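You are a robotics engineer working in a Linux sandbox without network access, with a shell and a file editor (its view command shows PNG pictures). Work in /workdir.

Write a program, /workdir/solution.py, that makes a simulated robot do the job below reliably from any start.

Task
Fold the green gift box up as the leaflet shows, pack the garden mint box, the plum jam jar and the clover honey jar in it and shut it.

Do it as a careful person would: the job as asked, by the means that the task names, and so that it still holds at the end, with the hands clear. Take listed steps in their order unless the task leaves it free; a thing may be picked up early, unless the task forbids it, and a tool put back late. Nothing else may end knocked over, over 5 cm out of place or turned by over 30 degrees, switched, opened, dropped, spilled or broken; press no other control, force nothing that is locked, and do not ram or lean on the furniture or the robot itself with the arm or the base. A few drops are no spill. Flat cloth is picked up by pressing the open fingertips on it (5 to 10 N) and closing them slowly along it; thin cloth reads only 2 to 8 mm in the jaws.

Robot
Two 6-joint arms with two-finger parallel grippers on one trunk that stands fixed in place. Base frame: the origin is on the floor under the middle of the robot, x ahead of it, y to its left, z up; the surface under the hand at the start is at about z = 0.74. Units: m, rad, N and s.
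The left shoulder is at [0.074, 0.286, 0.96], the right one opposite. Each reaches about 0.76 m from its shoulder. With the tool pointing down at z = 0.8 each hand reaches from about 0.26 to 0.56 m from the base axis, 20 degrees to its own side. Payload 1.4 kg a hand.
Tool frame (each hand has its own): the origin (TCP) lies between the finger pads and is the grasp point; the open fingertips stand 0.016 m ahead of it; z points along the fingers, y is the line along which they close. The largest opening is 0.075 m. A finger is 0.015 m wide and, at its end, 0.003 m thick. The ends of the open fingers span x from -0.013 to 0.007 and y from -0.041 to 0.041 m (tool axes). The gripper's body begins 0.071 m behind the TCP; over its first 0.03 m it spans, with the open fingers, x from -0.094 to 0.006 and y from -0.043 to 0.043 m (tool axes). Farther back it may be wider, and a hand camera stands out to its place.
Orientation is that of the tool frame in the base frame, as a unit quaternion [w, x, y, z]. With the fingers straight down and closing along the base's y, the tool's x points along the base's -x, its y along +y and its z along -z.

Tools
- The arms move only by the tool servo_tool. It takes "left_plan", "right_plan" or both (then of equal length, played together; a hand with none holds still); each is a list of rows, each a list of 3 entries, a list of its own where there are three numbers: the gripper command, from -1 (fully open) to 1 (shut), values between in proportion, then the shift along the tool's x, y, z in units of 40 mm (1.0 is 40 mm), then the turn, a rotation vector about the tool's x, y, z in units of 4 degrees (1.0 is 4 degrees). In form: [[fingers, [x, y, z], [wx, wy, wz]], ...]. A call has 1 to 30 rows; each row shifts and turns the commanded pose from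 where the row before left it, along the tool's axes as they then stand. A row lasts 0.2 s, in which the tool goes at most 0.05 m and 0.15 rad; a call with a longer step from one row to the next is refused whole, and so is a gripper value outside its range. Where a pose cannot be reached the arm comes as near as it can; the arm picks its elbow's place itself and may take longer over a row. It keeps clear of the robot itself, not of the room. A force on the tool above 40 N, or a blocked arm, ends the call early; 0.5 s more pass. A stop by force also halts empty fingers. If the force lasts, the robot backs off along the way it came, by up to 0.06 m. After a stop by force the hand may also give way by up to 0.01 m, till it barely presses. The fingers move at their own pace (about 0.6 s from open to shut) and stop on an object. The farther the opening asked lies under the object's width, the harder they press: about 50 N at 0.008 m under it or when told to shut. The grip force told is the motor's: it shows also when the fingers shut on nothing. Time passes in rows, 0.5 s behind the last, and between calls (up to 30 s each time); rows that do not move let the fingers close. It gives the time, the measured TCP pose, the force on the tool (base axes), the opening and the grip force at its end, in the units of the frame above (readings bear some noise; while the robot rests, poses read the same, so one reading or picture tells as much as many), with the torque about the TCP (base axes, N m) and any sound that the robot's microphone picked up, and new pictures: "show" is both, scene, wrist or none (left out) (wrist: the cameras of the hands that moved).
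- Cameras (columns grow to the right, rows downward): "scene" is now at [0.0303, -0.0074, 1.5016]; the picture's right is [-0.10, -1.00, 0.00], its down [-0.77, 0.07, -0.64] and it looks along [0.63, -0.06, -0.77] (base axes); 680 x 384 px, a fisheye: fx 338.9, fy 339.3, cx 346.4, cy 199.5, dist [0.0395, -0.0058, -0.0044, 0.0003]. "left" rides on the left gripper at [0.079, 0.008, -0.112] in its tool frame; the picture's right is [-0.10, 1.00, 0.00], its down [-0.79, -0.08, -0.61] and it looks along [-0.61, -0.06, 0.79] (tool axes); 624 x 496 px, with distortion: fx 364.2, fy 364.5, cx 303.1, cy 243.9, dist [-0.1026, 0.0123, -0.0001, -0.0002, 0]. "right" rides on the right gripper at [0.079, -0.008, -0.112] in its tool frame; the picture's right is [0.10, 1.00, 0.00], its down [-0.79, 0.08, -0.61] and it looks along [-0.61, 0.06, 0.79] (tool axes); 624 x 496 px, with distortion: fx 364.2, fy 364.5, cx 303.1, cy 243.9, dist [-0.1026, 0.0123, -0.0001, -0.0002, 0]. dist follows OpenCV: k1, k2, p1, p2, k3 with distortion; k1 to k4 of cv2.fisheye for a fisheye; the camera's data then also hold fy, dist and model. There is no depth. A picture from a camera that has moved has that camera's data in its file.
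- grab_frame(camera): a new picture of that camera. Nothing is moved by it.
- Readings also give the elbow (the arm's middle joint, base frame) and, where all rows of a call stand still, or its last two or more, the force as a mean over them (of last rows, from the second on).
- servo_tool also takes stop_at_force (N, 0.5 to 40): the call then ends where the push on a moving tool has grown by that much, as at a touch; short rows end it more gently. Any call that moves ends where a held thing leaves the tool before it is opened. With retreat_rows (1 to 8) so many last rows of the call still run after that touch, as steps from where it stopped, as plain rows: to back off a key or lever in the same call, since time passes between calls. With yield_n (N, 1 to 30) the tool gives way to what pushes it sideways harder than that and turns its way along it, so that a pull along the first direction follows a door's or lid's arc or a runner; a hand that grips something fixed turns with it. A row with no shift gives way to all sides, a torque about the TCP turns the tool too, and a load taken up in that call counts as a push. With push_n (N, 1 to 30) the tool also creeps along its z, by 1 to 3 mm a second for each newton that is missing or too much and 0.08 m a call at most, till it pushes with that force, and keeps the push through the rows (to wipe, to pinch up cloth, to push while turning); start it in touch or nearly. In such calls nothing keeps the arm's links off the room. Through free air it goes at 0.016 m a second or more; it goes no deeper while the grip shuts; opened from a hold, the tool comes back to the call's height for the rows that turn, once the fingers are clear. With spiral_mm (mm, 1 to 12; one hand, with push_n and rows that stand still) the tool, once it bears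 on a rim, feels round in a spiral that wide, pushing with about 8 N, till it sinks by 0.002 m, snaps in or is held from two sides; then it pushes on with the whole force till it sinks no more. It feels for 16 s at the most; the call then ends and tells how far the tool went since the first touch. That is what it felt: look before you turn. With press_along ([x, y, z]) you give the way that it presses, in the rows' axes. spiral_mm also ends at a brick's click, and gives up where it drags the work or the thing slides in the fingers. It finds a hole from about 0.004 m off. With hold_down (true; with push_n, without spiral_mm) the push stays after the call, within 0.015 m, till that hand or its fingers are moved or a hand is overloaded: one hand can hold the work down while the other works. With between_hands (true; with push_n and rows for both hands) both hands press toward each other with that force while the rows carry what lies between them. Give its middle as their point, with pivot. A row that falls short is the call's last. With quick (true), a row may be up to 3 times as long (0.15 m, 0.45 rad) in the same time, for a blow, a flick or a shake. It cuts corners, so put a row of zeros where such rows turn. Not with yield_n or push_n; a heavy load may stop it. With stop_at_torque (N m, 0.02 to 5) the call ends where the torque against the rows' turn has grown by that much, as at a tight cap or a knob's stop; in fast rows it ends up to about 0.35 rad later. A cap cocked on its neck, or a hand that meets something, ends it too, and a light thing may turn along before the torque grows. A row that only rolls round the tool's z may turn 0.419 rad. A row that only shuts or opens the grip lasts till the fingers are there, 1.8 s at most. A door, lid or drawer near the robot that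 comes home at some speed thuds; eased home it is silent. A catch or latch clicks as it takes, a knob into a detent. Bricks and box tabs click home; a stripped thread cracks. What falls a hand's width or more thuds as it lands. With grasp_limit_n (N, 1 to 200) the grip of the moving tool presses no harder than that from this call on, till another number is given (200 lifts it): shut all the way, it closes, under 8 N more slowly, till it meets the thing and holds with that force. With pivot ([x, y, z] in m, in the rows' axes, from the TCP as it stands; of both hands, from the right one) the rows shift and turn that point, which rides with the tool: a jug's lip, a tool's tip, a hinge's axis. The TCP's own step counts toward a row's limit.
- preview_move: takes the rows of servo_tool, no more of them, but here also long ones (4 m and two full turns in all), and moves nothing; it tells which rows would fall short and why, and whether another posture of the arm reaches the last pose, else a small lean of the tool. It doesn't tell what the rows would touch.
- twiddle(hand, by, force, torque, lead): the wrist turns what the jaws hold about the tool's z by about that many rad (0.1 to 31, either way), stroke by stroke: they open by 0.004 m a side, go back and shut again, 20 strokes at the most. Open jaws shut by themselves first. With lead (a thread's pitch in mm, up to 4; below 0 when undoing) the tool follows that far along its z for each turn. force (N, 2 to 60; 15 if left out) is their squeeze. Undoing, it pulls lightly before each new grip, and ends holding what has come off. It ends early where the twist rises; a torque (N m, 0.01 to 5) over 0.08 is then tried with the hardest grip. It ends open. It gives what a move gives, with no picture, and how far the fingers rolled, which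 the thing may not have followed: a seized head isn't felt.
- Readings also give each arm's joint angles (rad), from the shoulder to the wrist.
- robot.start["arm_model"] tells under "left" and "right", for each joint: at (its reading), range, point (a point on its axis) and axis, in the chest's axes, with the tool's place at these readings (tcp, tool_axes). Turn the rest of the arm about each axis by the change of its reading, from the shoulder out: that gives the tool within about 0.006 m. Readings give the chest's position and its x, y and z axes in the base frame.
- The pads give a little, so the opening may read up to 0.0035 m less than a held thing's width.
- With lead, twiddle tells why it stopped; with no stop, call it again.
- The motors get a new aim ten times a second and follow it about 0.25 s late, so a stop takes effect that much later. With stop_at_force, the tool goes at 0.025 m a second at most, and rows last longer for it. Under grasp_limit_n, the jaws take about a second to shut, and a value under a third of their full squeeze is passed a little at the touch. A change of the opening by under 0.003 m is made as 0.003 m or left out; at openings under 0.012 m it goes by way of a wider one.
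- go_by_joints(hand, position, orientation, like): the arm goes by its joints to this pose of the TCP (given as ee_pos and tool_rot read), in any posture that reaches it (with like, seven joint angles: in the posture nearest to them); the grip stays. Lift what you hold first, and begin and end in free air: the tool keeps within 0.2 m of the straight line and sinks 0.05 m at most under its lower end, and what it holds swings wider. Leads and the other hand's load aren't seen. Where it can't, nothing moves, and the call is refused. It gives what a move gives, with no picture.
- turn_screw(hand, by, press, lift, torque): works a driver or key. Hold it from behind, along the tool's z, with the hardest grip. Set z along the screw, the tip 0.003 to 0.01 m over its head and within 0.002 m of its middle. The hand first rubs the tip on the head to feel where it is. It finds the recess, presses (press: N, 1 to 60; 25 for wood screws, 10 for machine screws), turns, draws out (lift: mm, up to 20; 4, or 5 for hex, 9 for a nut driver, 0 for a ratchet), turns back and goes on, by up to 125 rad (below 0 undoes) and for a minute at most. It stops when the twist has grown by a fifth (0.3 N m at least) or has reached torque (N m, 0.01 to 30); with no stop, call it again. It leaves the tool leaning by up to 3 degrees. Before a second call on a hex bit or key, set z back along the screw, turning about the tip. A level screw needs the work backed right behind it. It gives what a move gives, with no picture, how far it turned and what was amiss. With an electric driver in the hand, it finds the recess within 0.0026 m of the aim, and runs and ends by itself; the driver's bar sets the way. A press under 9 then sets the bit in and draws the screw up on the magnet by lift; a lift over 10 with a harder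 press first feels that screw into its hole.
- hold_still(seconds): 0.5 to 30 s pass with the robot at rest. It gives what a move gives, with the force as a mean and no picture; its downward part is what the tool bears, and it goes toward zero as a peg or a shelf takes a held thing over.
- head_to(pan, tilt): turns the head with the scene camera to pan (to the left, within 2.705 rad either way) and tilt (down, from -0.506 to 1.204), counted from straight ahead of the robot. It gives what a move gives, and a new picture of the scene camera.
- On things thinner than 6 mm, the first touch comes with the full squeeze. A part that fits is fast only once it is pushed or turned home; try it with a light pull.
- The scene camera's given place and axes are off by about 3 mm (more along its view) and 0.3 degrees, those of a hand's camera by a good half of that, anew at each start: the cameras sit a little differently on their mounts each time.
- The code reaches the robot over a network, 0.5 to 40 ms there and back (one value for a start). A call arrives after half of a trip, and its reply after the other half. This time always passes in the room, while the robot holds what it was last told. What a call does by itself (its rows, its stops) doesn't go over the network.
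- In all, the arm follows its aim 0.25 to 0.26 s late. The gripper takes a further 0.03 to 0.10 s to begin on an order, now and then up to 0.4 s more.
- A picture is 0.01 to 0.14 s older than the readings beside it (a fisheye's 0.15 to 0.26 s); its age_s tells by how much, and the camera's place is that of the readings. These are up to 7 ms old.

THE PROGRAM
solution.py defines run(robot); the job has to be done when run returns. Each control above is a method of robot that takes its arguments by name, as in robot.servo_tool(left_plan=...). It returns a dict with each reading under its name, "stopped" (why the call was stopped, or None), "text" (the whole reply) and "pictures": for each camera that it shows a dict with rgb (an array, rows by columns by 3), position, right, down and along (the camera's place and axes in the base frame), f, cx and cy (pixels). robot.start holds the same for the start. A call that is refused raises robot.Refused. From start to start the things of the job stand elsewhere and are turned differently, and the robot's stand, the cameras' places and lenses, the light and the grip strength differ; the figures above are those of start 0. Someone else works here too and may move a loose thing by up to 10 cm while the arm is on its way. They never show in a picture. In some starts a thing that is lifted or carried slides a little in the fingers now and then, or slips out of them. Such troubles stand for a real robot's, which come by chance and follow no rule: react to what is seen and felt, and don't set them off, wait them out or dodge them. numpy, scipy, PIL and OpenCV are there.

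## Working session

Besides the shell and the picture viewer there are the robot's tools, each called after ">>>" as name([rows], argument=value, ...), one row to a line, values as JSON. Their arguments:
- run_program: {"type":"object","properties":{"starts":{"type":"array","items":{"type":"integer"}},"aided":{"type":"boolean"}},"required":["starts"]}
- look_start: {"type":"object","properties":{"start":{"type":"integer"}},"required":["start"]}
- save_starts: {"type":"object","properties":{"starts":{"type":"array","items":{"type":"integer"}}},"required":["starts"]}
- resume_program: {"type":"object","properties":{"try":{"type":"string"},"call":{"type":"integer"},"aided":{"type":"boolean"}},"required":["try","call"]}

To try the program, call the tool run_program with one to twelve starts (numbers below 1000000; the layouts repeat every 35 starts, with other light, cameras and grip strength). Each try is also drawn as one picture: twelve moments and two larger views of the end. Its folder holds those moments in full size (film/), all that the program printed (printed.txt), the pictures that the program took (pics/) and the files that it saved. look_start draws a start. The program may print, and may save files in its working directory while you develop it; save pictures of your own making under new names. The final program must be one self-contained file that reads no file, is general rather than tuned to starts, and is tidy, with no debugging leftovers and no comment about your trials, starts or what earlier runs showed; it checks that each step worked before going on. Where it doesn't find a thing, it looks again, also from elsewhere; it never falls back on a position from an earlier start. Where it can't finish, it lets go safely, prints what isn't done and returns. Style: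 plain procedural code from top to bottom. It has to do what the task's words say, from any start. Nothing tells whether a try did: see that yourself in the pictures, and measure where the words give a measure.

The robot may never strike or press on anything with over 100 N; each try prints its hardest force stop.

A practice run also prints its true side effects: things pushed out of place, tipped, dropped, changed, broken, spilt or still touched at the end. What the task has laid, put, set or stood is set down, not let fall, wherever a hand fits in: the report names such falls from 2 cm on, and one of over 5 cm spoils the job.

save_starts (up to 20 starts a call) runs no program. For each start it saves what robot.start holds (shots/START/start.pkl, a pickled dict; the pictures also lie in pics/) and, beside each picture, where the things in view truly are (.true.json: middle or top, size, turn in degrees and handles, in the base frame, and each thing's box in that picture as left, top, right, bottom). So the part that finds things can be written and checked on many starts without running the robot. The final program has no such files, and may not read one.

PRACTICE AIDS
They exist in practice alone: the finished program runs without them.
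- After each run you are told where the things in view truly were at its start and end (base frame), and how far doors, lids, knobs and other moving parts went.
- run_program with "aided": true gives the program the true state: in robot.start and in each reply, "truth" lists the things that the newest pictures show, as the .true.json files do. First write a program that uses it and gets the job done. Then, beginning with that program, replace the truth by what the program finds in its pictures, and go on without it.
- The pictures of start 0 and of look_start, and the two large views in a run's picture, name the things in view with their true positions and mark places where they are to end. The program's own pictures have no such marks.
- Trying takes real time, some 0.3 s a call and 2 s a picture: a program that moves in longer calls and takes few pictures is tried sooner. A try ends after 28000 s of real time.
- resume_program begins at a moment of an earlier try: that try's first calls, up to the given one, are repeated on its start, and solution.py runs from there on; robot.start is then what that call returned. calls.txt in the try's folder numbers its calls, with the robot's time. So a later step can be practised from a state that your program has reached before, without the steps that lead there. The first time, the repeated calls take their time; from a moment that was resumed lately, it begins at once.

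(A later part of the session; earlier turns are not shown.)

```bash
cd /workdir; cat dev/vis.py dev/see.py
```

```text
# ---------------------------------------------------------------- the box (mm: x right, y toward the lid)
CARD = 3.0
def mirrored(half):
    return half + [(-x, y) for x, y in half[::-1]]
# name: parent, a point of the crease, azimuth in which the panel lies from it, outline in the flat blank
PANELS = {'base': (None, (0, 0), 0, mirrored([(98.3, -59), (98.3, 59)])),
          'front': ('base', (0, -59), -90, mirrored([(10, -121.6), (94.9, -121.6), (94.9, -59)])),
          'back': ('base', (0, 59), 90, mirrored([(94.9, 59), (94.9, 122)])),
          'lid': ('back', (0, 122), 90, mirrored([(87.1, 122), (87.1, 236.4)])),
          'tuck': ('lid', (0, 236.4), 90, mirrored([(82.5, 236.4), (81.6, 277), (75.3, 287), (64, 292.7)]))}
for side, s in SIDE.items():
    EAR = [(94.9, 63), (146, 64), (149.4, 68), (149.4, 103.7), (125, 117.3), (94.9, 120.7)]
    for name, parent, crease, outline in (
            ('front ear', 'front', 94.9, [(x, -y) for x, y in EAR]),
            ('back ear', 'back', 94.9, EAR),
            ('outer', 'base', 98.3, [(98.3, -60.5), (161.3, -60.5), (161.3, 60.5), (98.3, 60.5)]),
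            ('top', side + ' outer', 161.3, [(161.3, -56.4), (168.2, -56.4), (168.2, 56.4), (161.3, 56.4)]),
            ('inner', side + ' top', 168.2, [(168.2, -56.4), (228.5, -53), (228.5, 53), (168.2, 56.4)]),
            ('wing', 'lid', 87.1, [(87.1, 123.4), (105.7, 131), (118.3, 141.5), (131.7, 158.5), (140.5, 174), (140.4, 210.5), (87.1, 230)])):
        PANELS[side + ' ' + name] = (parent, (-s * crease, 0), 90 + 90 * s, [(-s * x, y) for x, y in outline])

def folded(angles):
    """for each panel the turn and shift that take it from the flat blank to its place"""
    placed = {'base': (np.eye(3), np.zeros(3))}
    for name, (parent, crease, out, _) in PANELS.items():
        if parent:
            R, t = placed[parent]
            F, c = turn([sin(out), -cos(out), 0], angles.get(name, 0)), vec(*crease, CARD / 2)
            placed[name] = R @ F, t + R @ (c - F @ c)
    return placed

# ---------------------------------------------------------------- seeing the box
NAMES = list(PANELS)
def blank_map():
    """the number of the panel at each millimetre of the flat blank, -1 beside it"""
    image = np.full((600, 600), -1, np.int16)
    for i, name in enumerate(NAMES):
        cv2.fillPoly(image, [np.int32((np.array(PANELS[name][3]) + [300, 200]) * 16)], i, shift=4)
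    return image
BLANK = blank_map()
def panel_at(xy):
    i = np.clip(np.rint(xy + [300, 200]), 0, 599).astype(int)
    return BLANK[i[..., 1], i[..., 0]]
def blank_edges():
    """points along the panels' edges: the panel, the place, the outward normal, and whether the edge is cut"""
    rows = []
    for i, name in enumerate(NAMES):
        outline = np.array(PANELS[name][3], float)
        for a, b in zip(outline, np.roll(outline, -1, 0)):
            length = np.linalg.norm(b - a)
            out = vec(b[1] - a[1], a[0] - b[0]) / length
            out *= np.sign(out @ (a - outline.mean(0)))
            for s in np.arange(3 + (length - 6) % 6 / 2, length - 2.9, 6):
                p = a + (b - a) * s / length
                tab = abs(p[0]) > 225 and 17 < abs(p[1]) < 45
                if not tab and np.hypot(p[0], p[1] + 121.6) > 13:
                    rows.append([i, *p, CARD / 2, *out, 0, panel_at(p + 1.2 * out) < 0])
    rows = np.array(rows)
    return rows[:, 0].astype(int), rows[:, 1:4], rows[:, 4:7], rows[:, 7] > 0
EDGE_PANEL, EDGE_POINT, EDGE_OUT, EDGE_CUT = blank_edges()
def carried_by(name):
    return {name} | (carried_by(PANELS[name][0]) if PANELS[name][0] else set())
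CARRIES = np.array([[crease in carried_by(name) for crease in NAMES[1:]] for name in NAMES])

# what is estimated: the box's x, y and turn, its crease angles, then for each camera the errors of its mount and of the arm under it
BOX = 2 + len(NAMES)
SLOT = {'scene': slice(BOX, BOX + 6), 'left': slice(BOX + 6, BOX + 36), 'right': slice(BOX + 36, BOX + 66)}
ARM_DOUBT = np.r_[[0.002] * 3, [0.003] * 3, [0.007] * 3, [0.01] * 3, [0.035] * 6, 0.001, 0.002, 0.002, 0.006, 0.01, 0.005, 0.001, 0.001, 0.001, 0.002, 0.003, 0.005]
DOUBT = np.diag(np.r_[[0.02] * 3, [0.002] * (BOX - 3), [0.003] * 3, [0.005] * 3, ARM_DOUBT, ARM_DOUBT] ** 2)
KNOWN = np.zeros(len(DOUBT))
def angle(name):
    return np.degrees(KNOWN[2 + NAMES.index(name)])
def panels_in_room():
    origin, Q = box_frame()
    placed = folded({name: angle(name) for name in NAMES[1:]})
    return np.array([Q @ placed[name][0] for name in NAMES]), np.array([origin + Q @ placed[name][1] / 1000 for name in NAMES])
def as_view(camera, picture):
    """a picture with its greenness and the look of wood at each pixel"""
    view = dict(picture, camera=camera, slip=np.zeros(6), axes=np.c_[picture['right'], picture['down'], picture['along']])
    red, green, blue = np.log(cv2.GaussianBlur(picture['rgb'].astype(np.float32), (0, 0), 0.7) + 8).transpose(2, 0, 1)
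    view['green'], view['wood'] = green - red, np.float32((red - blue > 0.28) & (green - red < -0.07))
    if camera in SIDE:
        offset, turned = S[camera]['eye']
        R = view['axes'] @ turned.T
        view['q'] = ik(camera, picture['position'] - R @ offset, R)[0]
    return view
def camera_pose(view):
    """the camera's true place and axes, and how they shift and turn with each of its errors"""
    h, errors = view['camera'], KNOWN[SLOT[view['camera']]]
    if h in SIDE:
        p, R = true_pose(h, view['q'])
        C, A = p + R @ S[h]['eye'][0], R @ S[h]['eye'][1]
    else:
        C, A = vec(*view['position']), view['axes']
    C, A = C + A @ errors[:3] + view['slip'][:3], from_vector(view['slip'][3:]) @ A @ from_vector(errors[3:6])
    moves = [np.c_[A.T, np.zeros((3, 3))], np.c_[np.zeros((3, 3)), A.T]]
    if h in SIDE:
        points, axes, _ = frames(h, view['q'] + joint_error(h, view['q']))
        joints, g = np.c_[np.cross(axes, C - points), axes], gravity(h, view['q'])[:, None]
        moves += [np.eye(3, 6), np.c_[np.cross(np.eye(3), C - shoulder(h)), np.eye(3)], joints, joints * g, joints * np.tanh(g / 0.1)]
    return C, A, np.vstack(moves)
def project(view, q):
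    """the pixels of points that are given in the camera's axes"""
    k, r = view['dist'], np.hypot(q[..., 0], q[..., 1]) + 1e-9
    t = np.arctan2(r, q[..., 2])
    if view['model'] == 'fisheye':
        scale = t * np.polyval([*k[3::-1], 1], t * t) / r
    else:
        t = np.tan(np.minimum(t, 1.05))
        scale = t * np.polyval([k[4], k[1], k[0], 1], t * t) / r
    return np.stack([view['f'] * q[..., 0] * scale + view['cx'], view['fy'] * q[..., 1] * scale + view['cy']], -1)
def pick(image, pixels):
    pixels = np.float32(pixels)
    return cv2.remap(image, pixels[..., 0], pixels[..., 1], cv2.INTER_LINEAR)
def first_hit(C, P, turns, shifts, spared):
    """how far from the camera the rays toward these points meet the card, as a share of the points' distance"""
    start, way = np.einsum('kj,kji->ki', C - shifts, turns) * 1000, (P - C) @ turns * 1000
    share = (CARD / 2 - start[:, None, 2]) / (way[..., 2] + 1e-9)
    number = np.arange(len(NAMES))[:, None]
    hit = (panel_at(start[:, None, :2] + share[..., None] * way[..., :2]) == number) & (share > 0) & (number != spared)
    return np.where(hit, share, np.inf).min(0)
def match_edges(view, reach, turns, shifts, chosen):
    """seeks the card's edges within so many pixels of where they should be; gives points, panels, gradients, offsets and how many are belied"""
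    C, A, _ = camera_pose(view)
    panel, R = EDGE_PANEL[chosen], turns[EDGE_PANEL[chosen]]
    P = np.einsum('nij,nj->ni', R, EDGE_POINT[chosen] / 1000) + shifts[panel]
    out = np.einsum('nij,nj->ni', R, EDGE_OUT[chosen])
    distance = np.linalg.norm(P - C, axis=1)
    ray, face = (P - C) / distance[:, None], R[:, :, 2]
    face = -face * np.sign((face * ray).sum(1))[:, None]
    side = np.cross(np.cross(face, out), ray)
    side *= (np.sign((side * out).sum(1)) / (np.linalg.norm(side, axis=1) + 1e-9))[:, None]
    band = -(face * side).sum(1) * CARD / 1000
    rim = P + np.where(EDGE_CUT[chosen, None], face, side) * CARD / 2000
    pixel = project(view, (rim - C) @ A)
    normal = project(view, (rim + side * 0.001 - C) @ A) - pixel
    gain = np.linalg.norm(normal, axis=1) * 1000 + 1e-6
    band = np.where(EDGE_CUT[chosen], np.maximum(band, 0), 0) * gain
    seen = ((pixel > 4) & (pixel < np.array(view['green'].shape[::-1]) - 5)).all(1) & (distance > 0.06) & (gain > 200)
    seen &= first_hit(C, P, turns, shifts, panel) > 1 - 0.004 / distance
    backed = np.isfinite(first_hit(C, rim + side * ((band + 3) / gain)[:, None], turns, shifts, -1))
    seen &= np.isfinite(first_hit(C, rim - side * (2.5 / gain)[:, None], turns, shifts, -1)) & (~backed | (band > 0.9))
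    if not seen.any():
        return np.zeros((0, 3)), panel[:0], np.zeros((0, 3)), np.zeros(0), 0
    P, panel, pixel, normal, side, gain, band, backed = (a[seen] for a in (P, panel, pixel, normal, side, gain, band, backed))
    stride = np.where(backed, np.maximum(0.5, band / 6), 0.5)[:, None]
    n = int(2 * reach) + 1
    offsets = np.arange(-n - 12, n + 13) * stride
    line = pixel[:, None] + (offsets + (backed * band / 2)[:, None])[..., None] * (normal * 1000 / gain[:, None])[:, None]
    green, wood = pick(view['green'], line), pick(view['wood'], line)
    def at(profile, k):
        return profile[:, 12 + k:profile.shape[1] - 12 + k]
    def strength(k):
        return np.where(backed[:, None], np.minimum(at(green, k - 7), at(green, k + 7)) - at(green, k), at(green, k - 2) - at(green, k + 2))
    before, here, after = strength(-1), strength(0), strength(1)
    beyond = np.where(backed[:, None], at(green, 7) > 0.15, np.maximum(at(wood, 6), at(wood, 12) * (band > 2)[:, None]) > 0.5)
    found = (here > 0.1) & (here >= before) & (here > after) & (at(green, -6) > 0.15) & beyond & (np.abs(at(offsets, 0)) <= reach)
    exact = at(offsets, 0) + stride * (before - after) / (2 * np.minimum(before + after - 2 * here, -1e-6))
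    best = np.where(found, np.abs(exact) - 2 * here, np.inf).argmin(1)
    offset, ok = exact[np.arange(len(P)), best], found.any(1)
    belied = ~ok & ((wood[:, n + 6] > 0.5) | (green[:, n + 9:n + 19].min(1) > 0.2))
    return P[ok], panel[ok], (side * gain[:, None])[ok], offset[ok], belied.sum()
def fit(views, reaches, prior, slack, free=len(KNOWN)):
    """moves the estimate till the card's edges lie on those in the pictures; gives its new doubt and the number of edges that agree"""
    weight = np.linalg.inv(DOUBT[:free, :free])
    loose = np.diag(1 / np.repeat(slack, 3) ** 2)
    for reach in reaches:
        turns, shifts = panels_in_room()
        parents = [NAMES.index(PANELS[name][0]) for name in NAMES[1:]]
        hinges = np.array([turns[k] @ vec(*PANELS[name][1], CARD / 2) / 1000 + shifts[k] for k, name in zip(parents, NAMES[1:])])
        axes = np.array([turns[k] @ vec(sin(PANELS[name][2]), -cos(PANELS[name][2]), 0) for k, name in zip(parents, NAMES[1:])])
        H, b, own, agree = weight.copy(), weight @ (prior - KNOWN)[:free], [], 0
        for view in views:
            P, panel, g, offset, _ = match_edges(view, reach, turns, shifts, EDGE_PANEL >= 0)
            C, _, moves = camera_pose(view)
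            J, K = np.zeros((len(P), len(KNOWN))), -np.c_[g, np.cross(P - C, g)]
            J[:, :2], J[:, 2] = g[:, :2], np.cross(P - shifts[0], g)[:, 2]
            J[:, 3:BOX] = (np.cross(axes, P[:, None] - hinges) * g[:, None]).sum(2) * CARRIES[panel]
            J[:, SLOT[view['camera']]] = K @ moves.T
            w = 0.5 / (1 + (offset / max(0.8, reach / 3)) ** 2) / max(1, reach / 4)
            J = J[:, :free]
            U, V, c = np.linalg.inv(K.T * w @ K + loose), K.T * w @ J, K.T * w @ offset - loose @ view['slip']
            H += J.T * w @ J - V.T @ U @ V
            b += J.T * w @ offset - V.T @ U @ c
            own.append((U, V, c))
            view['agree'] = (np.abs(offset) < 1.2).sum()
            agree += view['agree']
        step = np.linalg.solve(H, b)
        KNOWN[:free] += step
        for view, (U, V, c) in zip(views, own):
            view['slip'] += U @ (c - V @ step)
    return np.linalg.inv(H), agree
def search_box(views, span, step, turn_span, turn_step):
    """tries the box all around the present estimate and keeps the pose that covers most green and least wood"""
    flat = np.mgrid[-230:231:23, -115:300:23].reshape(2, -1).T
    panel = panel_at(flat)
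    flat, panel = np.c_[flat, np.full(len(flat), CARD)][panel >= 0], panel[panel >= 0]
    turns, shifts = panels_in_room()
    P = np.einsum('nij,nj->ni', turns[panel], flat / 1000) + shifts[panel] - shifts[0]
    grid = np.mgrid[-span:span + 1e-6:step, -span:span + 1e-6:step, 0:1].reshape(3, -1).T
    yaws = np.radians(np.arange(-turn_span, turn_span + 0.1, turn_step))
    score = np.zeros((len(yaws), len(grid))) - 20 * np.linalg.norm(grid, axis=1) - np.abs(yaws)[:, None]
    for view in views:
        C, A, _ = camera_pose(view)
        evidence = np.float32(view['green'] > 0.15) - view['wood']
        for i, yaw in enumerate(yaws):
            score[i] += pick(evidence, project(view, (grid[:, None] + P @ rz(yaw).T + shifts[0] - C) @ A)).sum(1)
    i, k = np.unravel_index(score.argmax(), score.shape)
    KNOWN[:3] += [*grid[k, :2], yaws[i]]
    return score.max() / len(P)
def search_crease(views, name, low, high):
    """tries a crease at all angles of this range and keeps the one whose edges agree best"""
    i, likely = NAMES.index(name), angle(name)
    chosen, scores = CARRIES[EDGE_PANEL, i - 1], {}
    for degrees in np.arange(low, high + 1, 3):
        KNOWN[2 + i] = np.radians(degrees)
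        turns, shifts = panels_in_room()
        scores[degrees] = -0.03 * abs(degrees - likely)
        for view in views:
            offset, belied = match_edges(view, 4, turns, shifts, chosen)[3:]
            scores[degrees] += np.exp(-(offset / 2.5) ** 2).sum() - 0.5 * belied
    best = max(scores, key=scores.get)
    KNOWN[2 + i] = np.radians(best)
    return scores[best]
```

```bash
cd /workdir; cat dev/fold.py
```

```text
# ---------------------------------------------------------------- folding
def pinch(h, crease, out, length, R, tilt, inside=7, strokes=1):
    o = vec(cos(out), sin(out), 0)
    start = min(75, length + inside + 7)
    def key(d, angle, z=3, gap=start, width=start, press=0):
        T = turn([-o[1], o[0], 0], -angle)
        return pose(vec(*crease, z) - o * d + T @ (o * gap / 2 + [0, 0, 7 * max(0, -R[2, 0])]), T @ R, width, (0, 0, -press))
    travel(h, key(inside, -3, 70))
    raised = 0
    for stroke in range(strokes):
        move(h, [key(inside, -3, 14)])
        settle(h); where(h,'hover')
        move(h, [key(inside, -3, press=18)], speed=30); where(h,'press')
        d = start / 2 - (local(tip(h)[0]) - vec(*crease, 0)) @ o
        move(h, [key(d, -3, gap=length * cos(raised) + d, width=0, press=18)], rest=5, grasp_limit_n=14); where(h,'squeeze')
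        gap = S[h]['width'] + 2
        move(h, [key(d, a, gap=gap - 2 * sin(a), width=0, press=18) for a in np.linspace(2, tilt, 10)], speed=60, rest=2, grasp_limit_n=9); where(h,'tilt')
        move(h, [key(d, a, gap=gap, width=0, press=18) for a in np.linspace(tilt, tilt * 0.6, 4)], speed=80, rest=0)
        move(h, [key(d, tilt * 0.6, gap=start, width=start, press=8)], rest=2, grasp_limit_n=200)
        move(h, [key(d, tilt * 0.4, 15), key(d, 0, 20)])
        raised = 0.66 * (raised + tilt) - 12
    move(h, [key(d, 0, 90)])
def hold(h, p, R, press=25):
    travel(h, pose(vec(*p, 100) - R[:, 2] * [40, 40, 0], R, 0))
    move(h, [pose((*p, 16), R)])
    settle(h, 2.5)
    move(h, [pose((*p, 3), R, 0, (0, 0, -3))], speed=30)
    bear(h, press); where(h,'hold')
def let_go(h, height=90):
    p, R, w, F = S[h]['aim']
    move(h, [(p, R, w, F * 0), (p + [0, 0, 0.02], R, w, F * 0), (p + [0, 0, height / 1000] - R[:, 2] * [0.05, 0.05, 0], R, w, F * 0)])
def finger(p, R, width, which, force=(0, 0, 0)):
    """the pose that puts the straight edge of one fingertip (the one on the side 'which') at p"""
    return pose(vec(*p) - R @ [7, np.sign(R[:, 1] @ which) * width / 2, 0], R, width, force)
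def behind(wall, x, angle, r):
    """a point on the outer face of the front (-1) or back (+1) wall"""
    return vec(x, wall * (59 + r * cos(angle) + 1.5 * sin(angle)), 1.5 + r * sin(angle) - 1.5 * cos(angle))
def spring(wall, angle, r):
    """the push that the crease of that wall takes"""
    return vec(0, -wall * sin(angle), cos(angle)) * (100 + 1.6 * angle) / r
def lid_key(h, p, R, width, which, force):
    return finger(across(h, p), own(h, R), width, across(h, which), across(h, force))
def on_lid(h, angle, x, width, dip=0, pitch=22, push=0, press=0):
    """a hand at the lid's side, its lower finger on the outer face of the lid or its wing"""
    R = turn([1, 0, 0], angle - 90) @ turn([0, 0, 1], -dip) @ hand(0, 0, 90 - pitch)
    inward = vec(0, -sin(angle), cos(angle))
    p = behind(1, x, angle, 121) + inward * (1.5 * (width == 0) + max(0, x - 87) * np.tan(np.radians(dip)))
    return lid_key(h, p, R, width, -inward, spring(1, angle, 121) * push - vec(0, 0, press))
def raise_lid(h):
    R = turn([1, 0, 0], -90) @ turn([0, 0, 1], -28) @ hand(0, 0, 110)
    def low(x, z, width=40, press=0):
        return lid_key(h, (x, 180, z), R, width, [0, 0, -1], (0, 0, -press))
    travel(h, low(170, 70))
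    move(h, [low(165, 9)])
    settle(h, 2.5); where(h,'hover')
    move(h, [low(160, 3, press=3), low(125, 3, press=2)], speed=40, rest=0); where(h)
    move(h, [low(104, 8)], speed=40); settle(h, 3); where(h)
    move(h, [low(104, 10, 8), on_lid(h, 1, 104, 0, 28, -20)], speed=60, rest=4, grasp_limit_n=30); where(h, 'wing'); truth()
    move(h, [on_lid(h, a, 104, 0, dip, -20, push) for a, dip, push in ((4, 28, 2), (14, 26, 2), (24, 25, 1))], speed=70)
    settle(h, 3); where(h); truth(('scene',h))
    move(h, [on_lid(h, 24, 104, 30, 24, -18, 1)], rest=2)
    move(h, [on_lid(h, 25, 68, 30, 21, -10, 1)], speed=60); where(h)
    move(h, [on_lid(h, 37, 70, 30, 17, 2, 1), on_lid(h, 50, 72, 30, 10, 11, 1), on_lid(h, 65, 76, 24, 3, 19, 1), on_lid(h, 77, 78, 16, push=1)], speed=70); settle(h, 3)
    move(h, [on_lid(h, 77, 78, 0, push=1)], rest=5, grasp_limit_n=30)
    move(h, [on_lid(h, 77, 78, 0, press=4)]); where(h, 'lid')
def on_front(angle, r, width, lean, force=(0, 0, 0), shift=(0, 0, 0)):
    return finger(behind(-1, 14, angle, r) + shift, turn([1, 0, 0], lean) @ hand(180, 180, 43), width, [0, -1, 0], force)
def brace(h, force):
    p, R, w, F = S[h]['aim']
    move(h, [(p, R, w, box_frame()[1] @ vec(*force, F[2]))], rest=0)
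def overfold_front(top):
    travel('left', pose((-170, -60, 130), hand(200, 200, 30), 75))
    travel('left', on_front(21, 62.6, 75, 4, shift=(0, -7, 60)))
    move('left', [on_front(21, 62.6, 75, 4, shift=(0, -7, -17))]); settle('left')
    brace('right', (0, -3))
    move('left', [on_front(21, 62.6, 75, 4, (0, 4, 0), (0, 0, -17))], speed=40)
    move('left', [on_front(a, 62.6, 75, lean, (0, 3.5, 1.5), (0, 0, -d)) for a, lean, d in ((35, 6, 17), (50, 9, 16), (65, 13, 14))], speed=50)
    move('left', [on_front(85, 62.6, 60, 17, (0, 4, 1), (0, 0, -10))], speed=50); where('left','80')
    move('left', [on_front(a, 54, width, lean, spring(-1, a, 54) * more) for a, width, lean, more in ((100, 45, 22, 1), (120, 40, 26, 1), (135, 32, 28, 1.3), (top, 24, 28, 1.7))], speed=70)
    settle('left', 2, 3); where('left'); truth(('scene','right'))
    wait(10)
    brace('right', (0, 0))
    move('left', [on_front(a, 50, 50, lean) for a, lean in ((120, 26), (95, 20), (70, 12))] + [on_front(70, 50, 50, 10, shift=(0, 0, 50))])
def own(h, R):
    """an orientation meant for the right side of the box, as the hand h needs it on its own side"""
    return R if h == 'right' else np.diag([-1, 1, 1]) @ R @ np.diag([1, -1, 1])
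def across(h, v):
    return vec(*v) * [-SIDE[h], 1, 1]
def on_wall(h, angle, r, width, press=0):
    return pose(across(h, behind(-1, 58, angle, r) + [0, 1.5, 0]), own(h, turn([1, 0, 0], 90 - angle) @ hand(0, 0, 32)), width, (0, 0, -press))
def grip_front(h, angle=85):
    travel(h, on_wall(h, angle, 110, 40))
    move(h, [on_wall(h, angle, 38, 36)])
    settle(h)
    move(h, [on_wall(h, angle, 38, 0)], rest=5, grasp_limit_n=25)
    move(h, [on_wall(h, angle, 38, 0, 14)]); where(h, 'grip')
def release_lid(h):
    p, R, w, F = S[h]['aim']
    move(h, [(p, R, 60, F * 0)], rest=3, grasp_limit_n=200)
    move(h, [(p + box_frame()[1] @ across(h, (0.1, 0, 0)), R, 60, F * 0)])
def release(h, height=80):
    p, R, w, F = S[h]['aim']
    move(h, [(p, R, w, F * 0)], rest=0)
    move(h, [(p, R, 30, F * 0)], rest=2, grasp_limit_n=200)
    move(h, [(p + [0, 0, height / 1000], R, 30, F * 0)])
def on_ear(h, wall, angle, r=42, push=1, gap=0, lift=0):
    along, normal = vec(cos(angle), -wall * sin(angle), 0), vec(sin(angle), wall * cos(angle), 0)
    p = vec(94.9, 0, 24 + lift) + along * r + normal * (6 + gap)
    p = turn([wall, 0, 0], -5 if wall < 0 else -3) @ p + [0, wall * 59, 1.5]
    if wall < 0:
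        R = hand(-12, -8, 40)
    else:
        R = hand(np.interp(angle, [20, 115], [-104, -112]), np.interp(angle, [20, 70, 115, 142], [5, -20, -40, -55]), np.interp(angle, [20, 70], [45, 52]))
    force = -normal * 100 / r
    return pose(across(h, p), own(h, R), 0, across(h, force * push))
def fold_ear(h, wall, top):
    if wall < 0:
        travel(h, on_ear(h, wall, 0, 45, 0, 28, 60))
        move(h, [on_ear(h, wall, 0, 42, 0, 24)], rest=0)
    else:
        travel(h, on_ear(h, wall, 0, 80, 0, -20, 25))
        move(h, [on_ear(h, wall, 0, 72, 0, 16), on_ear(h, wall, 0, 42, 0, 16)]); settle(h, 2.5)
    move(h, [on_ear(h, wall, a) for a in np.linspace(0, top, 10)], speed=70)
    settle(h, 2.5, 2); where(h); truth(('scene', h))
    wait(4)
    move(h, [on_ear(h, wall, a, push=0) for a in (105, 85, 65)] + [on_ear(h, wall, 55, 50, 0, 25, 25), on_ear(h, wall, 40, 50, 0, 25, 80)])
def on_inner(h, outer, inner, r=45):
    """a point on the outside of a side's inner wall, and the direction into it"""
    top = max(0, min(inner / 2, inner - 22))
    R, t = folded({'right outer': outer, 'right top': top, 'right inner': inner - top})['right inner']
    return R @ [168.2 + r, 20, 0] + t, R[:, 2]
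def side_key(h, p, lean, width, force=(0, 0, 0), pitch=30):
    R = turn([0, 1, 0], lean) @ hand(-90, -90, pitch)
    return finger(across(h, p), own(h, R), width, across(h, [-1, 0, 0]), across(h, force))
def roll_side(h, lid=True):
    other = 'left' if h == 'right' else 'right'
    edge = on_inner(h, 0, 22, 60.3)[0]
    travel(h, side_key(h, edge + [14, 0, 70], 32, 0))
    move(h, [side_key(h, edge + [14, 0, -17], 32, 0)]); settle(h); where(h, 'down')
    keys = [side_key(h, on_inner(h, o, i, 60.3)[0] + [2, 0, -18], 32, 0, (-4, 0, 0)) for o, i in ((0, 22), (1, 40), (4, 55), (14, 66))]
    move(h, keys, speed=50); where(h, 'ride'); truth(('scene', h))
    for group in (((30, 70, 32, 20, 38), (50, 72, 32, 72, 46)), ((72, 76, 30, 72, 48), (90, 86, 24, 60, 48)), ((90, 110, 14, 54, 48), (90, 130, 6, 42, 49), (90, 150, 0, 30, 50))):
        keys = []
        for outer, inner, lean, width, pitch in group:
            p, n = on_inner(h, outer, inner, 43)
            keys.append(side_key(h, p - 3 * n, lean, width, 3.3 * n if outer < 90 else (-1, 0, -3.3), pitch))
        move(h, keys, speed=50, grasp_limit_n=15); where(h, 'roll'); truth(('scene', h))
        if inner == 86 and lid:
            move(other, [on_lid(other, 94, 78, 0, press=4)], speed=60); settle(other); where(other); truth()
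def grip_side(h, y=-12, pitch=30):
    travel(h, side_key(h, (75, y - 20, 110), 0, 40, pitch=pitch))
    move(h, [side_key(h, (76, y, 32), 0, 38, pitch=pitch)]); settle(h)
    move(h, [side_key(h, (95, y, 32), 0, 0, pitch=pitch)], rest=5, grasp_limit_n=30)
    move(h, [side_key(h, (95, y, 32), 0, 0, (0, 0, -12), pitch=pitch)]); where(h, 'side')
def latch(h):
    def clamp(width, press, z=16, rest=3, grip=200):
        move(h, [side_key(h, (95 - width / 2, 20, z), 0, width, (0, 0, -press), pitch=50)], speed=40, rest=rest, grasp_limit_n=grip); where(h, 'w%d' % width); truth()
        return 'click' in S['last']
    S[h]['contact'] = vec(.007, 0, -.083)
    clamp(0, 0, 34, 5)
    clamp(34, 0, 34, 1)
    clamp(34, 6)
    light = bear(h, 9)
    for _ in range(4):
        clamp(34, light)
        hard = bear(h, 30)
        clamp(34, hard, rest=15)
        clamp(34, light - 3, rest=1)
        clamp(0, light - 3, rest=5)
        clamp(0, hard - 6, rest=2)
        hard = bear(h, 30)
        heard = any(clamp(width, hard, rest=rest, grip=grip) for width, grip, rest in ((0, 12, 2), (0, 5, 12), (16, 30, 5)))
        if heard:
            clamp(16, hard, rest=8)
            break
    move(h, [side_key(h, (84, 20, 28), 0, 24, pitch=50)], speed=30, rest=2, grasp_limit_n=200)
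    S[h]['contact'] = np.zeros(3)
    return heard
def on_flat_ear(side, angle, r, width, press=0):
    R = turn([0, side, 0], 90 - angle) @ hand(-90, -90, 41)
    return pose(vec(side * (94.9 + r * cos(angle)), 97, 1.5 + r * sin(angle)), R, width, (0, 0, -press))
def flip_ear(side, top):
    h = 'left'
    travel(h, on_flat_ear(side, 60, 100, 40))
    move(h, [on_flat_ear(side, 52, 65, 40)]); settle(h); where(h, 'down')
    move(h, [on_flat_ear(side, 52, 28, 30)], speed=60); where(h, 'under')
    move(h, [on_flat_ear(side, 52, 28, 0)], rest=5, grasp_limit_n=30); where(h, 'grip')
    move(h, [on_flat_ear(side, a, 28, 0, 7) for a in np.linspace(56, top, 8)], speed=90); where(h, 'over')
    wait(5)
    move(h, [on_flat_ear(side, a, 28, 0, 5) for a in (120, 92)], speed=120)
    move(h, [on_flat_ear(side, 90, 30, 30)], rest=2, grasp_limit_n=200)
    move(h, [on_flat_ear(side, 90, 100, 30)])

def carry(h, x, y, yaw):
    """slides the box, held by this hand, to that place on the table"""
    p, R, w, F = S[h]['aim']
    (c0, Q0), up = box_frame(), vec(0, 0, 0.004)
    keys = [(p + up, R, w, F * 0)]
    yaw0 = np.degrees(np.arctan2(Q0[1, 0], Q0[0, 0]))
    for t in np.linspace(0.25, 1, 4):
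        c, T = c0 + (vec(x, y, c0[2]) - c0) * t, turn([0, 0, 1], (yaw - yaw0) * t)
        keys.append((c + T @ (p - c0) + up, T @ R, w, F * 0))
    move(h, keys + [(c + T @ (p - c0), T @ R, w, F)], speed=60)
    KNOWN[:3] = x, y, np.radians(yaw)

# ---------------------------------------------------------------- packing
# name: width, place in the box, lean of the hand, fingertips above the thing's foot and beyond its middle, squeeze
ITEMS = {'garden mint box': (45, (38, 5), -90, 36, 12, 8, 14), 'plum jam jar': (43, (-42, -17), -80, 33, 22, 9, 30), 'clover honey jar': (43, (-16, 26), -80, 44, 24, 11, 30)}
def pack(name, foot, azimuth):
    h = 'right'
    size, place, toward, lean, up, beyond, squeeze = ITEMS[name]
    R = hand(azimuth, azimuth, lean)
    p = foot + vec(-cos(azimuth) * beyond, -sin(azimuth) * beyond, up) / 1000
    none = np.zeros(3)
    travel(h, (p + [0, 0, 0.12], R, 68, none))
    move(h, [(p + [0, 0, 0.04], R, 68, none)]); settle(h)
    move(h, [(p, R, 68, none)], speed=60); settle(h); where(h, 'at')
    move(h, [(p, R, 0, none)], rest=5, grasp_limit_n=squeeze); where(h, 'grip')
    move(h, [(p + [0, 0, 0.09], R, 0, none)], speed=100)
    R, x, y = hand(toward, toward, lean), place[0] - cos(toward) * beyond, place[1] - sin(toward) * beyond
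    move(h, [pose((190, -20, up + 95), R, 0), pose((x, y - 6, up + 95), R, 0)], speed=150); settle(h); where(h, 'over')
    move(h, [pose((x, y, up + 14), R, 0)], speed=70); settle(h); where(h, 'low')
    move(h, [pose((x, y, up + 2), R, 0, (0, 0, -3))], speed=30); where(h, 'set')
    move(h, [pose((x, y, up + 2), R, size + 9)], rest=2, grasp_limit_n=200)
    move(h, [pose((x, y - 8, up + 30), R, size + 9), pose((x, y - 20, up + 100), R, size + 9), pose((190, -20, up + 100), R, size + 9)])

# ---------------------------------------------------------------- the lid
def on_wing(h, angle, gap=0, push=1, d=42):
    along, normal = vec(cos(angle), -sin(angle), 0), vec(sin(angle), cos(angle), 0)
    toward = np.interp(angle, [0, 40, 140], [-12, -22, -90])
    R = hand(toward, toward, np.interp(angle, [0, 140], [42, 56]))
    return pose(across(h, vec(87.1, 60, 123) + along * d + normal * (5 + gap)), own(h, R), 0, across(h, -normal * 3 * push))
def fold_wing(h, top):
    travel(h, on_wing(h, 0, 22, 0, 100))
    move(h, [on_wing(h, 0, 22, 0, 80), on_wing(h, 0, 22, 0)]); settle(h, 2.5)
    move(h, [on_wing(h, a) for a in np.linspace(0, top, 12)], speed=70)
    settle(h, 2.5, 2); where(h); truth(('scene', h))
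    wait(4)
    move(h, [on_wing(h, a, push=0) for a in (140, 115, 95)] + [on_wing(h, 80, 20, 0, 60)])
def lid_point(x, lid, s, off=0):
    return vec(x, 60 - s * sin(lid) + off * cos(lid), 64.5 + s * cos(lid) + off * sin(lid))
def tuck_point(x, lid, tuck, d, off=0):
    a = lid + tuck
    return lid_point(x, lid, 114.4) + vec(0, off * cos(a) - d * sin(a), d * cos(a) + off * sin(a))
def on_tuck(lid, tuck, width, force=(0, 0, 0), out=0, off=0):
    R = turn([1, 0, 0], lid + tuck) @ hand(0, 0, 65)
    return pose(tuck_point(45 + out * sin(65), lid, tuck, 24 + out * cos(65), off), R, width, force)
def fold_tuck():
    h = 'right'
    travel(h, on_tuck(0, 0, 50, out=90))
    move(h, [on_tuck(0, 0, 50)]); settle(h)
    move(h, [on_tuck(0, 0, 0)], rest=5, grasp_limit_n=40); where(h, 'tuck')
    move(h, [on_tuck(0, 0, 0, (0, 0, -7))] + [on_tuck(-2, a, 0, (0, 2, -7)) for a in (15, 40, 65, 90)], speed=90); where(h); truth()
    wait(2)
    move(h, [on_tuck(a, 84 - 1.1 * a, 0, (0, -f, -g)) for a, f, g in ((8, 3, 7), (18, 3, 6), (28, 1, 5), (36, 0, 4))], speed=70); settle(h, 3); where(h); truth()
def astride(lid, tuck, roll, width, push=0, draw=0, gap=0):
    """the right hand astride the lid's front crease, its front finger on the tuck flap"""
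    R, a = turn([1, 0, 0], roll) @ hand(0, 0, 50), lid + tuck
    return finger(tuck_point(3, lid, tuck, 32, 3 + gap), R, width, [0, -1, 0], vec(0, -cos(a), -sin(a)) * push + vec(0, -sin(a), cos(a)) * draw)
def on_top(lid, roll, width, press=0, gap=0):
    return finger(lid_point(3, lid, 92, 3 + gap), turn([1, 0, 0], roll) @ hand(0, 0, 50), width, [0, 1, 0], -vec(0, cos(lid), sin(lid)) * press)
def backstop(gap, push=0, out=0):
    return pose((-10 - out, 66 + gap, 36), turn([1, 0, 0], -15) @ hand(180, 180, 25), 0, (0, -push, 0))
def leave_tuck():
    move('right', [on_tuck(22, 52, 0)], rest=0)
    move('right', [on_tuck(22, 52, 30, off=8)], rest=2, grasp_limit_n=200)
    move('right', [on_tuck(22, 52, 30, out=80, off=8)])
def shut_lid():
    a = truth(set_box=True)
    lid, tuck = a.get('lid', 14), a.get('tuck', 49); expect(lid=lid, tuck=tuck)
    move('right', [pose(tuck_point(130, lid, tuck, 32, 50), hand(0, 0, 55), 44), astride(lid, tuck, 0, 44, gap=30)])
    move('right', [astride(lid, tuck, 0, 44, gap=8)]); settle('right')
    move('right', [astride(lid, tuck, 0, 44), astride(27, 54, 4, 44, 1), astride(38, 62, 8, 44, 2)], speed=50); settle('right', 2.5, 2); where('right'); truth(set_box=True); expect(lid=38, tuck=62)
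    travel('left', pose((-190, 50, 90), hand(180, 180, 30), 0))
    move('left', [backstop(14, out=150), backstop(14, out=40), backstop(8)]); settle('left')
    move('left', [backstop(0)], speed=40); settle('left'); where('left'); truth()
    mark('u')
    for l, t, roll, width, push, draw, back in ((45, 75, 15, 46, 3.5, -0.5, 2), (50, 95, 25, 44, 6, 0, 4), (54, 112, 30, 42, 6.5, 2, 5), (61, 117, 30, 40, 6.5, 3, 5.5), (71, 111, 28, 46, 5.5, 3, 4.5)):
        move_both([backstop(0, back)], [astride(l, t, roll, width, push, draw)], speed=50); settle('right', 2.5, 2)
        where('left'); where('right'); truth(('scene', 'right')); expect(lid=l, tuck=t)
    move_both([backstop(0)], [on_top(75, 15, 72, 3)], speed=50, grasp_limit_n=200); where('right'); truth(); expect(lid=90, tuck=90)
    move('right', [on_top(83, 8, 75, 6), on_top(91, 5, 75, 12)], speed=40); bear('right', 15); where('right'); truth()
    move('left', [backstop(12), backstop(14, out=150), pose((-190, 50, 110), hand(180, 180, 30), 0)])
    wait(5)
    move('right', [on_top(90, 5, 75, 0, 5), on_top(90, 5, 75, 0, 90)]); truth()
    wait(20); truth(('scene', 'right'))
```

```bash
cd /workdir/dev; for f in dbg.py mk chk.py e33.py e36.py e37.py e38.py e39.py e40.py e41.py pr; do echo "#### $f"; cat $f; done
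```

```text
#### dbg.py

# ======== development only
import pickle, sys, traceback, re
np.set_printoptions(suppress=True,linewidth=200)
class Log:
    def __init__(s, robot):
        s.r = robot; s.start = robot.start; s.Refused = robot.Refused; s.log = []; s.n = 0
        s.keep('start', {}, robot.start)
    def keep(s, name, kw, r):
        d = {k: v for k, v in r.items() if k != 'pictures'}
        d['pictures'] = {c: {k: (v if k != 'rgb' else cv2.imencode('.jpg', v[:, :, ::-1], [1, 97])[1]) for k, v in p.items()} for c, p in (r.get('pictures') or {}).items()}
        s.log.append((s.n, name, kw, d))
    def __getattr__(s, name):
        def f(**kw):
            s.n += 1
            r = getattr(s.r, name)(**kw)
            s.keep(name, kw, r)
            for l in r.get('text','').split('\n'):
                if 'lick' in l or 'ound' in l or 'thud' in l: print('SOUND #%d'%s.n,l[:200])
            return r
        return f
QUIET=('hover','press','down','under','rest')
def where(h,t=''):
    if t in QUIET: return
    p,R=tip(h); Q=box_frame()[1]
    print(t,h[0],local(p).round(1),'aim',local(S[h]['aim'][0]).round(),'F',(S[h]['force']@Q).round(),'w',round(S[h]['width'],1),S[h]['grip'])
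DEC=1
SHORT={'front wall':'F','back wall':'B','lid':'lid','tuck flap':'tuck'}
def truth(cams=('scene',),t='',set_box=False):
    th={}
    for c in cams:
        r=S['robot'].grab_frame(camera=c)
        for x in r.get('truth',[]): th[x['name'].replace('green gift box','').strip()]=x
    a={SHORT.get(k,''.join(w[0] for w in k.split())):round(v['now'],DEC) for k,v in th.items() if 'now' in v}
    b=th.get('')
    print('  T',t,'#%d'%S['robot'].n,b and (b['centre'],b['yaw'],b['tilt']),' '.join('%s=%g'%kv for kv in sorted(a.items())))
    if set_box and b: KNOWN[:3]=[*b['centre'][:2],np.radians(b['yaw'])]
    return a
def expect(**a):
    A=S.setdefault('expect',{})
    for k,v in a.items():
        k=k.replace('_',' ')
        for n in ([k] if k in PANELS else [n for n in PANELS if n.endswith(k)]): A[n]=v
def cal5(x=0.372,y=0.161,yaw=-84):
    KNOWN[:3]=x,y,np.radians(yaw)
def jump(h,key):
    p,R,w,F=key; q=target(h,p,R); p2,R2=fk(h,q); k=Rotation.from_matrix(R2).as_quat()
    read(S['robot'].go_by_joints(hand=h,position=p2.tolist(),orientation=[k[3],k[0],k[1],k[2]]))
    w=(75 if S[h]['width']>30 else 0) if w is None else w
    S[h].update(command=q,target=q,aim=(p,R,w,F),opening=w)
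def mark(name):
    """keep the state for a resume after this call"""
    S.setdefault('marks',{})[name]=pickle.dumps({k:v for k,v in S.items() if k not in('robot','reply','marks')})
    print('MARK',name,S['robot'].n)
def run(robot):
    robot=Log(robot)
    begin(robot)
    if 'RESUME' in globals():
        S.update(pickle.loads(RESUME))
    old=sys.stdout; sys.stdout=open('out.txt','w')
    try: main(robot)
    except Exception: traceback.print_exc(file=sys.stdout); traceback.print_exc(file=old)
    finally:
        pickle.dump(robot.log,open('log.pkl','wb')); pickle.dump(S.get('marks',{}),open('marks.pkl','wb')); sys.stdout.close(); sys.stdout=old
#### mk
#!/usr/bin/env python3
# mk exp.py [RUN MARK]
import sys,os,glob,pickle,re
os.chdir('/workdir/dev')
src=''.join(open(f).read() for f in ['arm.py','vis.py','fold.py','dbg.py',sys.argv[1]] if os.path.exists(f))
if len(sys.argv)>2:
    run=sorted(glob.glob('/workdir/runs/'+sys.argv[2]+'*'))[-1]
    n=int(re.findall(r'MARK %s (\d+)'%sys.argv[3],open(run+'/out.txt').read())[-1])
    n+=int(open(run+'/calls.txt').read().strip().split('\n')[-1].split()[0])-pickle.load(open(run+'/log.pkl','rb'))[-1][0]
    src+='\nRESUME=%r\n'%(pickle.load(open(run+'/marks.pkl','rb'))[sys.argv[3]])
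    print('resume',os.path.basename(run),n)
open('/workdir/solution.py','w').write(src); compile(src,'s','exec')
os.system('python3 chk.py')
#### chk.py
# dry run of an experiment against an ideal robot
import sys,numpy as np
src=open('/workdir/solution.py').read(); G={}; exec(src,G)
import pickle,geo
S=G['S']; hits={}; last={}
def note(k,d):
    fr=sys._getframe(); names=[]
    while fr:
        if fr.f_code.co_filename=='<string>' and fr.f_code.co_name not in('f','plan','move','send','run','target','settle','move_both'): names.append('%s:%d'%(fr.f_code.co_name,fr.f_lineno) if not names else fr.f_code.co_name)
        fr=fr.f_back
    w='<'.join(names[:2]); h=hits.setdefault(w,{}); h[k]=min(h.get(k,999),d)
def parts(h,q):
    p,R=G['true_pose'](h,q); Q=S['box'][1]; geo.S.update(box=S['box']); geo.S[h]['cal']=S[h]['cal']
    return geo.place(G['local'](p+R@G['TIP']),Q.T@R,S[h]['opening'],h)
def check(h,q):
    if 'box' not in S: return
    P=last[h]=parts(h,q); o='left' if h=='right' else 'right'
    fr=sys._getframe(); tr=False
    while fr: tr|=fr.f_code.co_name=='travel'; fr=fr.f_back
    for k,X in P.items():
        if k[0]!='f' or tr:
            if X[:,2].min()<8: note(h[0]+'.'+k+'/table',X[:,2].min())
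            for n,d in geo.panel_dist(X[::2],S.get('expect',{})).items():
                if d<10: note(h[0]+'.'+k+'/'+n,d)
        W=S['box'][0]+X@S['box'][1].T/1000
        if k!='arm' and W[np.abs(W[:,1])<.45,0].min(initial=1)<0.185: note(h[0]+'.'+k+'/BODY',W[:,0].min()*1000)
    if o in last:
        d=geo.cKDTree(np.vstack(list(P.values()))[::3]).query(np.vstack(list(last[o].values()))[::3])[0].min()
        if d<22: note('hands',d)
st=G['steps']; cnt=[0]
def steps(h,q0,q1,w):
    r=st(h,q0,q1,w); cnt[0]+=1
    if len(r)>2:
        for q,_ in r: check(h,q)
    elif cnt[0]%2: check(h,S[h]['target'])
    return r
G['steps']=steps
class Fake:
    Refused=Exception
    def __init__(s,st):
        s.start=dict(pickle.load(open(f'/workdir/shots/{st}/start.pkl','rb'))); s.start['pictures']={}; s.d=dict(s.start); s.t=0
    def put(s,h,q):
        k=-G['SIDE'][h]; s.d[h+'_joint angles']=[k*q[0],q[1],0,q[2],q[3],k*q[4]+np.pi/2,k*q[5]]; check(h,q)
    def go_by_joints(s,hand,position,orientation):
        o=orientation; q,m=G['ik'](hand,np.array(position),G['Rotation'].from_quat([*o[1:],o[0]]).as_matrix()); s.put(hand,q); s.t+=1.2
        return dict(s.d)
    def servo_tool(s,**k):
        for h in('left','right'):
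            if h+'_plan' in k: s.put(h,S[h]['target']); n=len(k[h+'_plan']); s.d[h+'_width']=max(S[h]['opening'],0)/1000 or (0.062 if k.get('grasp_limit_n',200)<50 else 0)
        s.t+=n*.2+.5
        for h in('left','right'): s.d[h+'_wrist_force']=list(-S[h]['aim'][3])
        s.d['text']='click'
        return dict(s.d)
    def __getattr__(s,n): return lambda **k:dict(s.d)
r=Fake(5); G['run'](r); print('sim time',round(r.t))
for w,h in hits.items(): print(w,', '.join('%s %.0f'%kv for kv in h.items()))
L=[l for l in open('out.txt') if 'UNREACH' in l or 'Error' in l or 'File' in l]
print(''.join(L[::max(1,len(L)//8)]),end='')
#### e33.py
def main(robot):
    cal5()
    jump('right',pose((400,-60,200),hand(-60,-30,20),0)); jump('left',pose((-40,-70,120),hand(-90),75)); wait(.5)
    pinch('left',(168.2,0),0,60.3,hand(-90,-90,6),55,5); truth(t='rel',set_box=True)
    pinch('left',(-35,-59),-90,62.6,hand(180),48,5); truth(t='rel',set_box=True)
    pinch('left',(-168.2,0),180,60.3,hand(-90),55,5); truth(t='rel',set_box=True)
    pinch('left',(87.1,190),0,53.4,hand(-90,-90,30),50,5); truth(t='rel',set_box=True)
    expect(front=21,inner=22,right_wing=16)
    for side in (-1,1):
        pinch('left',(side*94.9,86),90-90*side,54.5,hand(-90,-90,10),58,5,2); truth(t='rel',set_box=True)
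        flip_ear(side,148); truth(set_box=True)
    expect(back_ear=86)
    mark('p')
    travel('left',pose((-170,-40,130),hand(200,200,30),75))
    hold("right",(82,16),hand(0,-20,39))
    overfold_front(145); truth(('scene','left'),set_box=True); expect(front=83)
    mark('f')
    grip_front('left')
    let_go('right'); truth(set_box=True)
    fold_ear('right',-1,142); truth(set_box=True); expect(right_front_ear=82)
    grip_front('right'); release('left'); truth(set_box=True)
    fold_ear('left',-1,142); truth(set_box=True); expect(left_front_ear=80)
    release('right'); truth(set_box=True)
    mark('g')
    travel('right',pose((200,-20,150),hand(-20,-20,40),75))
    hold('left',(5,10),own('left',hand(0,-20,30)))
    raise_lid(); truth(set_box=True); expect(back=76,right_wing=0)
    mark('b')
    let_go('left',110)
    travel('left',pose((-200,0,130),hand(-90,-90,30),0))
    p,R,w,F=S['right']['aim']; move('right',[(p+[0.04,0.03,0],R,w,F)],speed=50); settle('right'); truth(set_box=True)
    mark('h')
    roll_side('left'); expect(back=88)
    mark('q')
    latch('left')
    mark('l')
#### e36.py
def main(robot):
    travel('left',pose((-170,-40,130),hand(200,200,30),75))
    hold("right",(82,16),hand(0,-20,39),28)
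    overfold_front(156); truth(('scene','left'),set_box=True); expect(front=88)
    mark('f')
    grip_front('left',88)
    let_go('right'); truth(set_box=True)
    fold_ear('right',-1,142); truth(set_box=True); expect(right_front_ear=82)
    grip_front('right',88); release('left'); truth(set_box=True)
    fold_ear('left',-1,142); truth(set_box=True); expect(left_front_ear=80)
    carry('right',0.385,0.18,-92); release('right'); truth(set_box=True)
    mark('g')
    travel('right',pose((200,-20,150),hand(-20,-20,40),75))
    hold('left',(15,32),own('left',hand(0,-30,30)),14); truth(set_box=True)
    raise_lid(); a=truth(set_box=True); expect(back=76,right_wing=0)
    if a.get('B',70)<60: return
    mark('b')
    let_go('left',110)
    travel('left',pose((-200,0,130),hand(-90,-90,30),0)); truth(set_box=True)
    roll_side('left'); expect(back=88); truth(set_box=True)
    mark('q')
    if not latch('left'): return
    mark('l')
    move('left',[side_key('left',(80,0,90),0,30,pitch=40)],grasp_limit_n=200); truth(set_box=True)
    grip_side('left'); release_lid('right'); truth(set_box=True); expect(front=87,back=87,left_outer=90,left_top=90,left_inner=90,left_back_ear=90,left_front_ear=90)
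    carry('left',0.415,0.17,-90); truth(set_box=True)
    mark('a')
    travel('right',pose((230,-20,170),hand(-45,-45,40),0))
    roll_side('right',False)
    mark('q2')
    latch('right')
    move('right',[side_key('right',(80,0,90),0,30,pitch=40)],grasp_limit_n=200); truth(set_box=True)
    mark('r')
#### e37.py
def main(robot):
    grip_front('right',88); carry('right',0.395,0.17,-103); release('right'); truth(set_box=True)
    travel('right',pose((200,-20,150),hand(-20,-20,40),75))
    hold('left',(15,32),own('left',hand(0,-30,30)),14); truth(set_box=True)
    raise_lid(); a=truth(set_box=True); expect(back=76,right_wing=0)
    if a.get('B',70)<60: return
    mark('b')
    let_go('left',110)
    travel('left',pose((-200,0,130),hand(-90,-90,30),0)); truth(set_box=True)
    roll_side('left'); expect(back=88); truth(set_box=True)
    mark('q')
    if not latch('left'): return
    mark('l')
    move('left',[side_key('left',(80,0,90),0,30,pitch=40)],grasp_limit_n=200); truth(set_box=True)
    grip_side('left'); release_lid('right'); truth(set_box=True); expect(front=87,back=87,left_outer=90,left_top=90,left_inner=90,left_back_ear=90,left_front_ear=90)
    carry('left',0.415,0.17,-90); truth(set_box=True)
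    mark('a')
    travel('right',pose((230,-20,170),hand(-45,-45,40),0))
    roll_side('right',False)
    mark('q2')
    latch('right')
    move('right',[side_key('right',(80,0,90),0,30,pitch=40)],grasp_limit_n=200); truth(set_box=True)
    mark('r')
#### e38.py
def main(robot):
    if not latch('left'): return
    mark('l')
    move('left',[side_key('left',(80,0,90),0,30,pitch=40)],grasp_limit_n=200); truth(set_box=True)
    grip_side('left'); release_lid('right'); truth(set_box=True); expect(front=87,back=87,left_outer=90,left_top=90,left_inner=90,left_back_ear=90,left_front_ear=90)
    carry('left',0.415,0.17,-90); truth(set_box=True)
    mark('a')
    travel('right',pose((230,-20,170),hand(-45,-45,40),0))
    roll_side('right',False)
    mark('q2')
    latch('right')
    move('right',[side_key('right',(80,0,90),0,30,pitch=40)],grasp_limit_n=200); truth(set_box=True)
    mark('r')
#### e39.py
def main(robot):
    latch('right')
    move('right',[side_key('right',(80,0,90),0,30,pitch=40)],grasp_limit_n=200); truth(set_box=True)
    expect(outer=90,top=90,inner=90,ear=90,right_wing=4)
    mark('r')
#### e40.py
def main(robot):
    move('right',[side_key('right',(110,-20,120),0,30,pitch=40),pose((250,-30,150),hand(-90,-90,30),68)])
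    carry('left',0.385,0.17,-80)
    release('left',100); travel('left',pose((-220,20,150),hand(-150,-150,30),0)); truth(set_box=True)
    pack('garden mint box',vec(0.359,-0.195,0.745),232)
    pack('plum jam jar',vec(0.505,-0.274,0.745),175)
    pack('clover honey jar',vec(0.432,-0.234,0.745),180)
    truth(set_box=True)
    r=robot.grab_frame(camera='scene')
    for x in r.get('truth',[]):
        if x['name'] in ITEMS: print(x['name'],local(x['centre']).round(),x.get('yaw'),x.get('tilt'))
    mark('k')
    grip_side('right'); truth(set_box=True)
    carry('right',0.43,0.17,-90); truth(set_box=True)
    fold_wing('left',168); truth(set_box=True); expect(left_wing=100)
    grip_side('left',-16,46); release('right',100); truth(set_box=True)
    fold_wing('right',168); truth(set_box=True); expect(right_wing=100)
    p,R,w,F=S['left']['aim']; move('left',[(p,R,30,F*0)],rest=2,grasp_limit_n=200); move('left',[(p+[-0.03,0,0.05],R,30,F*0),(p+[-0.03,0.1,0.1],R,30,F*0)])
    mark('w')
    travel('right',pose((190,40,250),hand(0,0,50),50))
    fold_tuck()
    shut_lid()
#### e41.py
def main(robot):
    shut_lid()
#### pr
#!/bin/sh
for d in $(ls -d /workdir/runs/$1*); do echo "== $d"; grep -v '^\.\.\.\.' $d/out.txt | sed -E 's/ [A-Za-z]+=-?0(\.[0-9])?\b//g; s/  */ /g; s/\[ /[/g; s/ \]/]/g' | cut -c1-${W:-220}; done
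```

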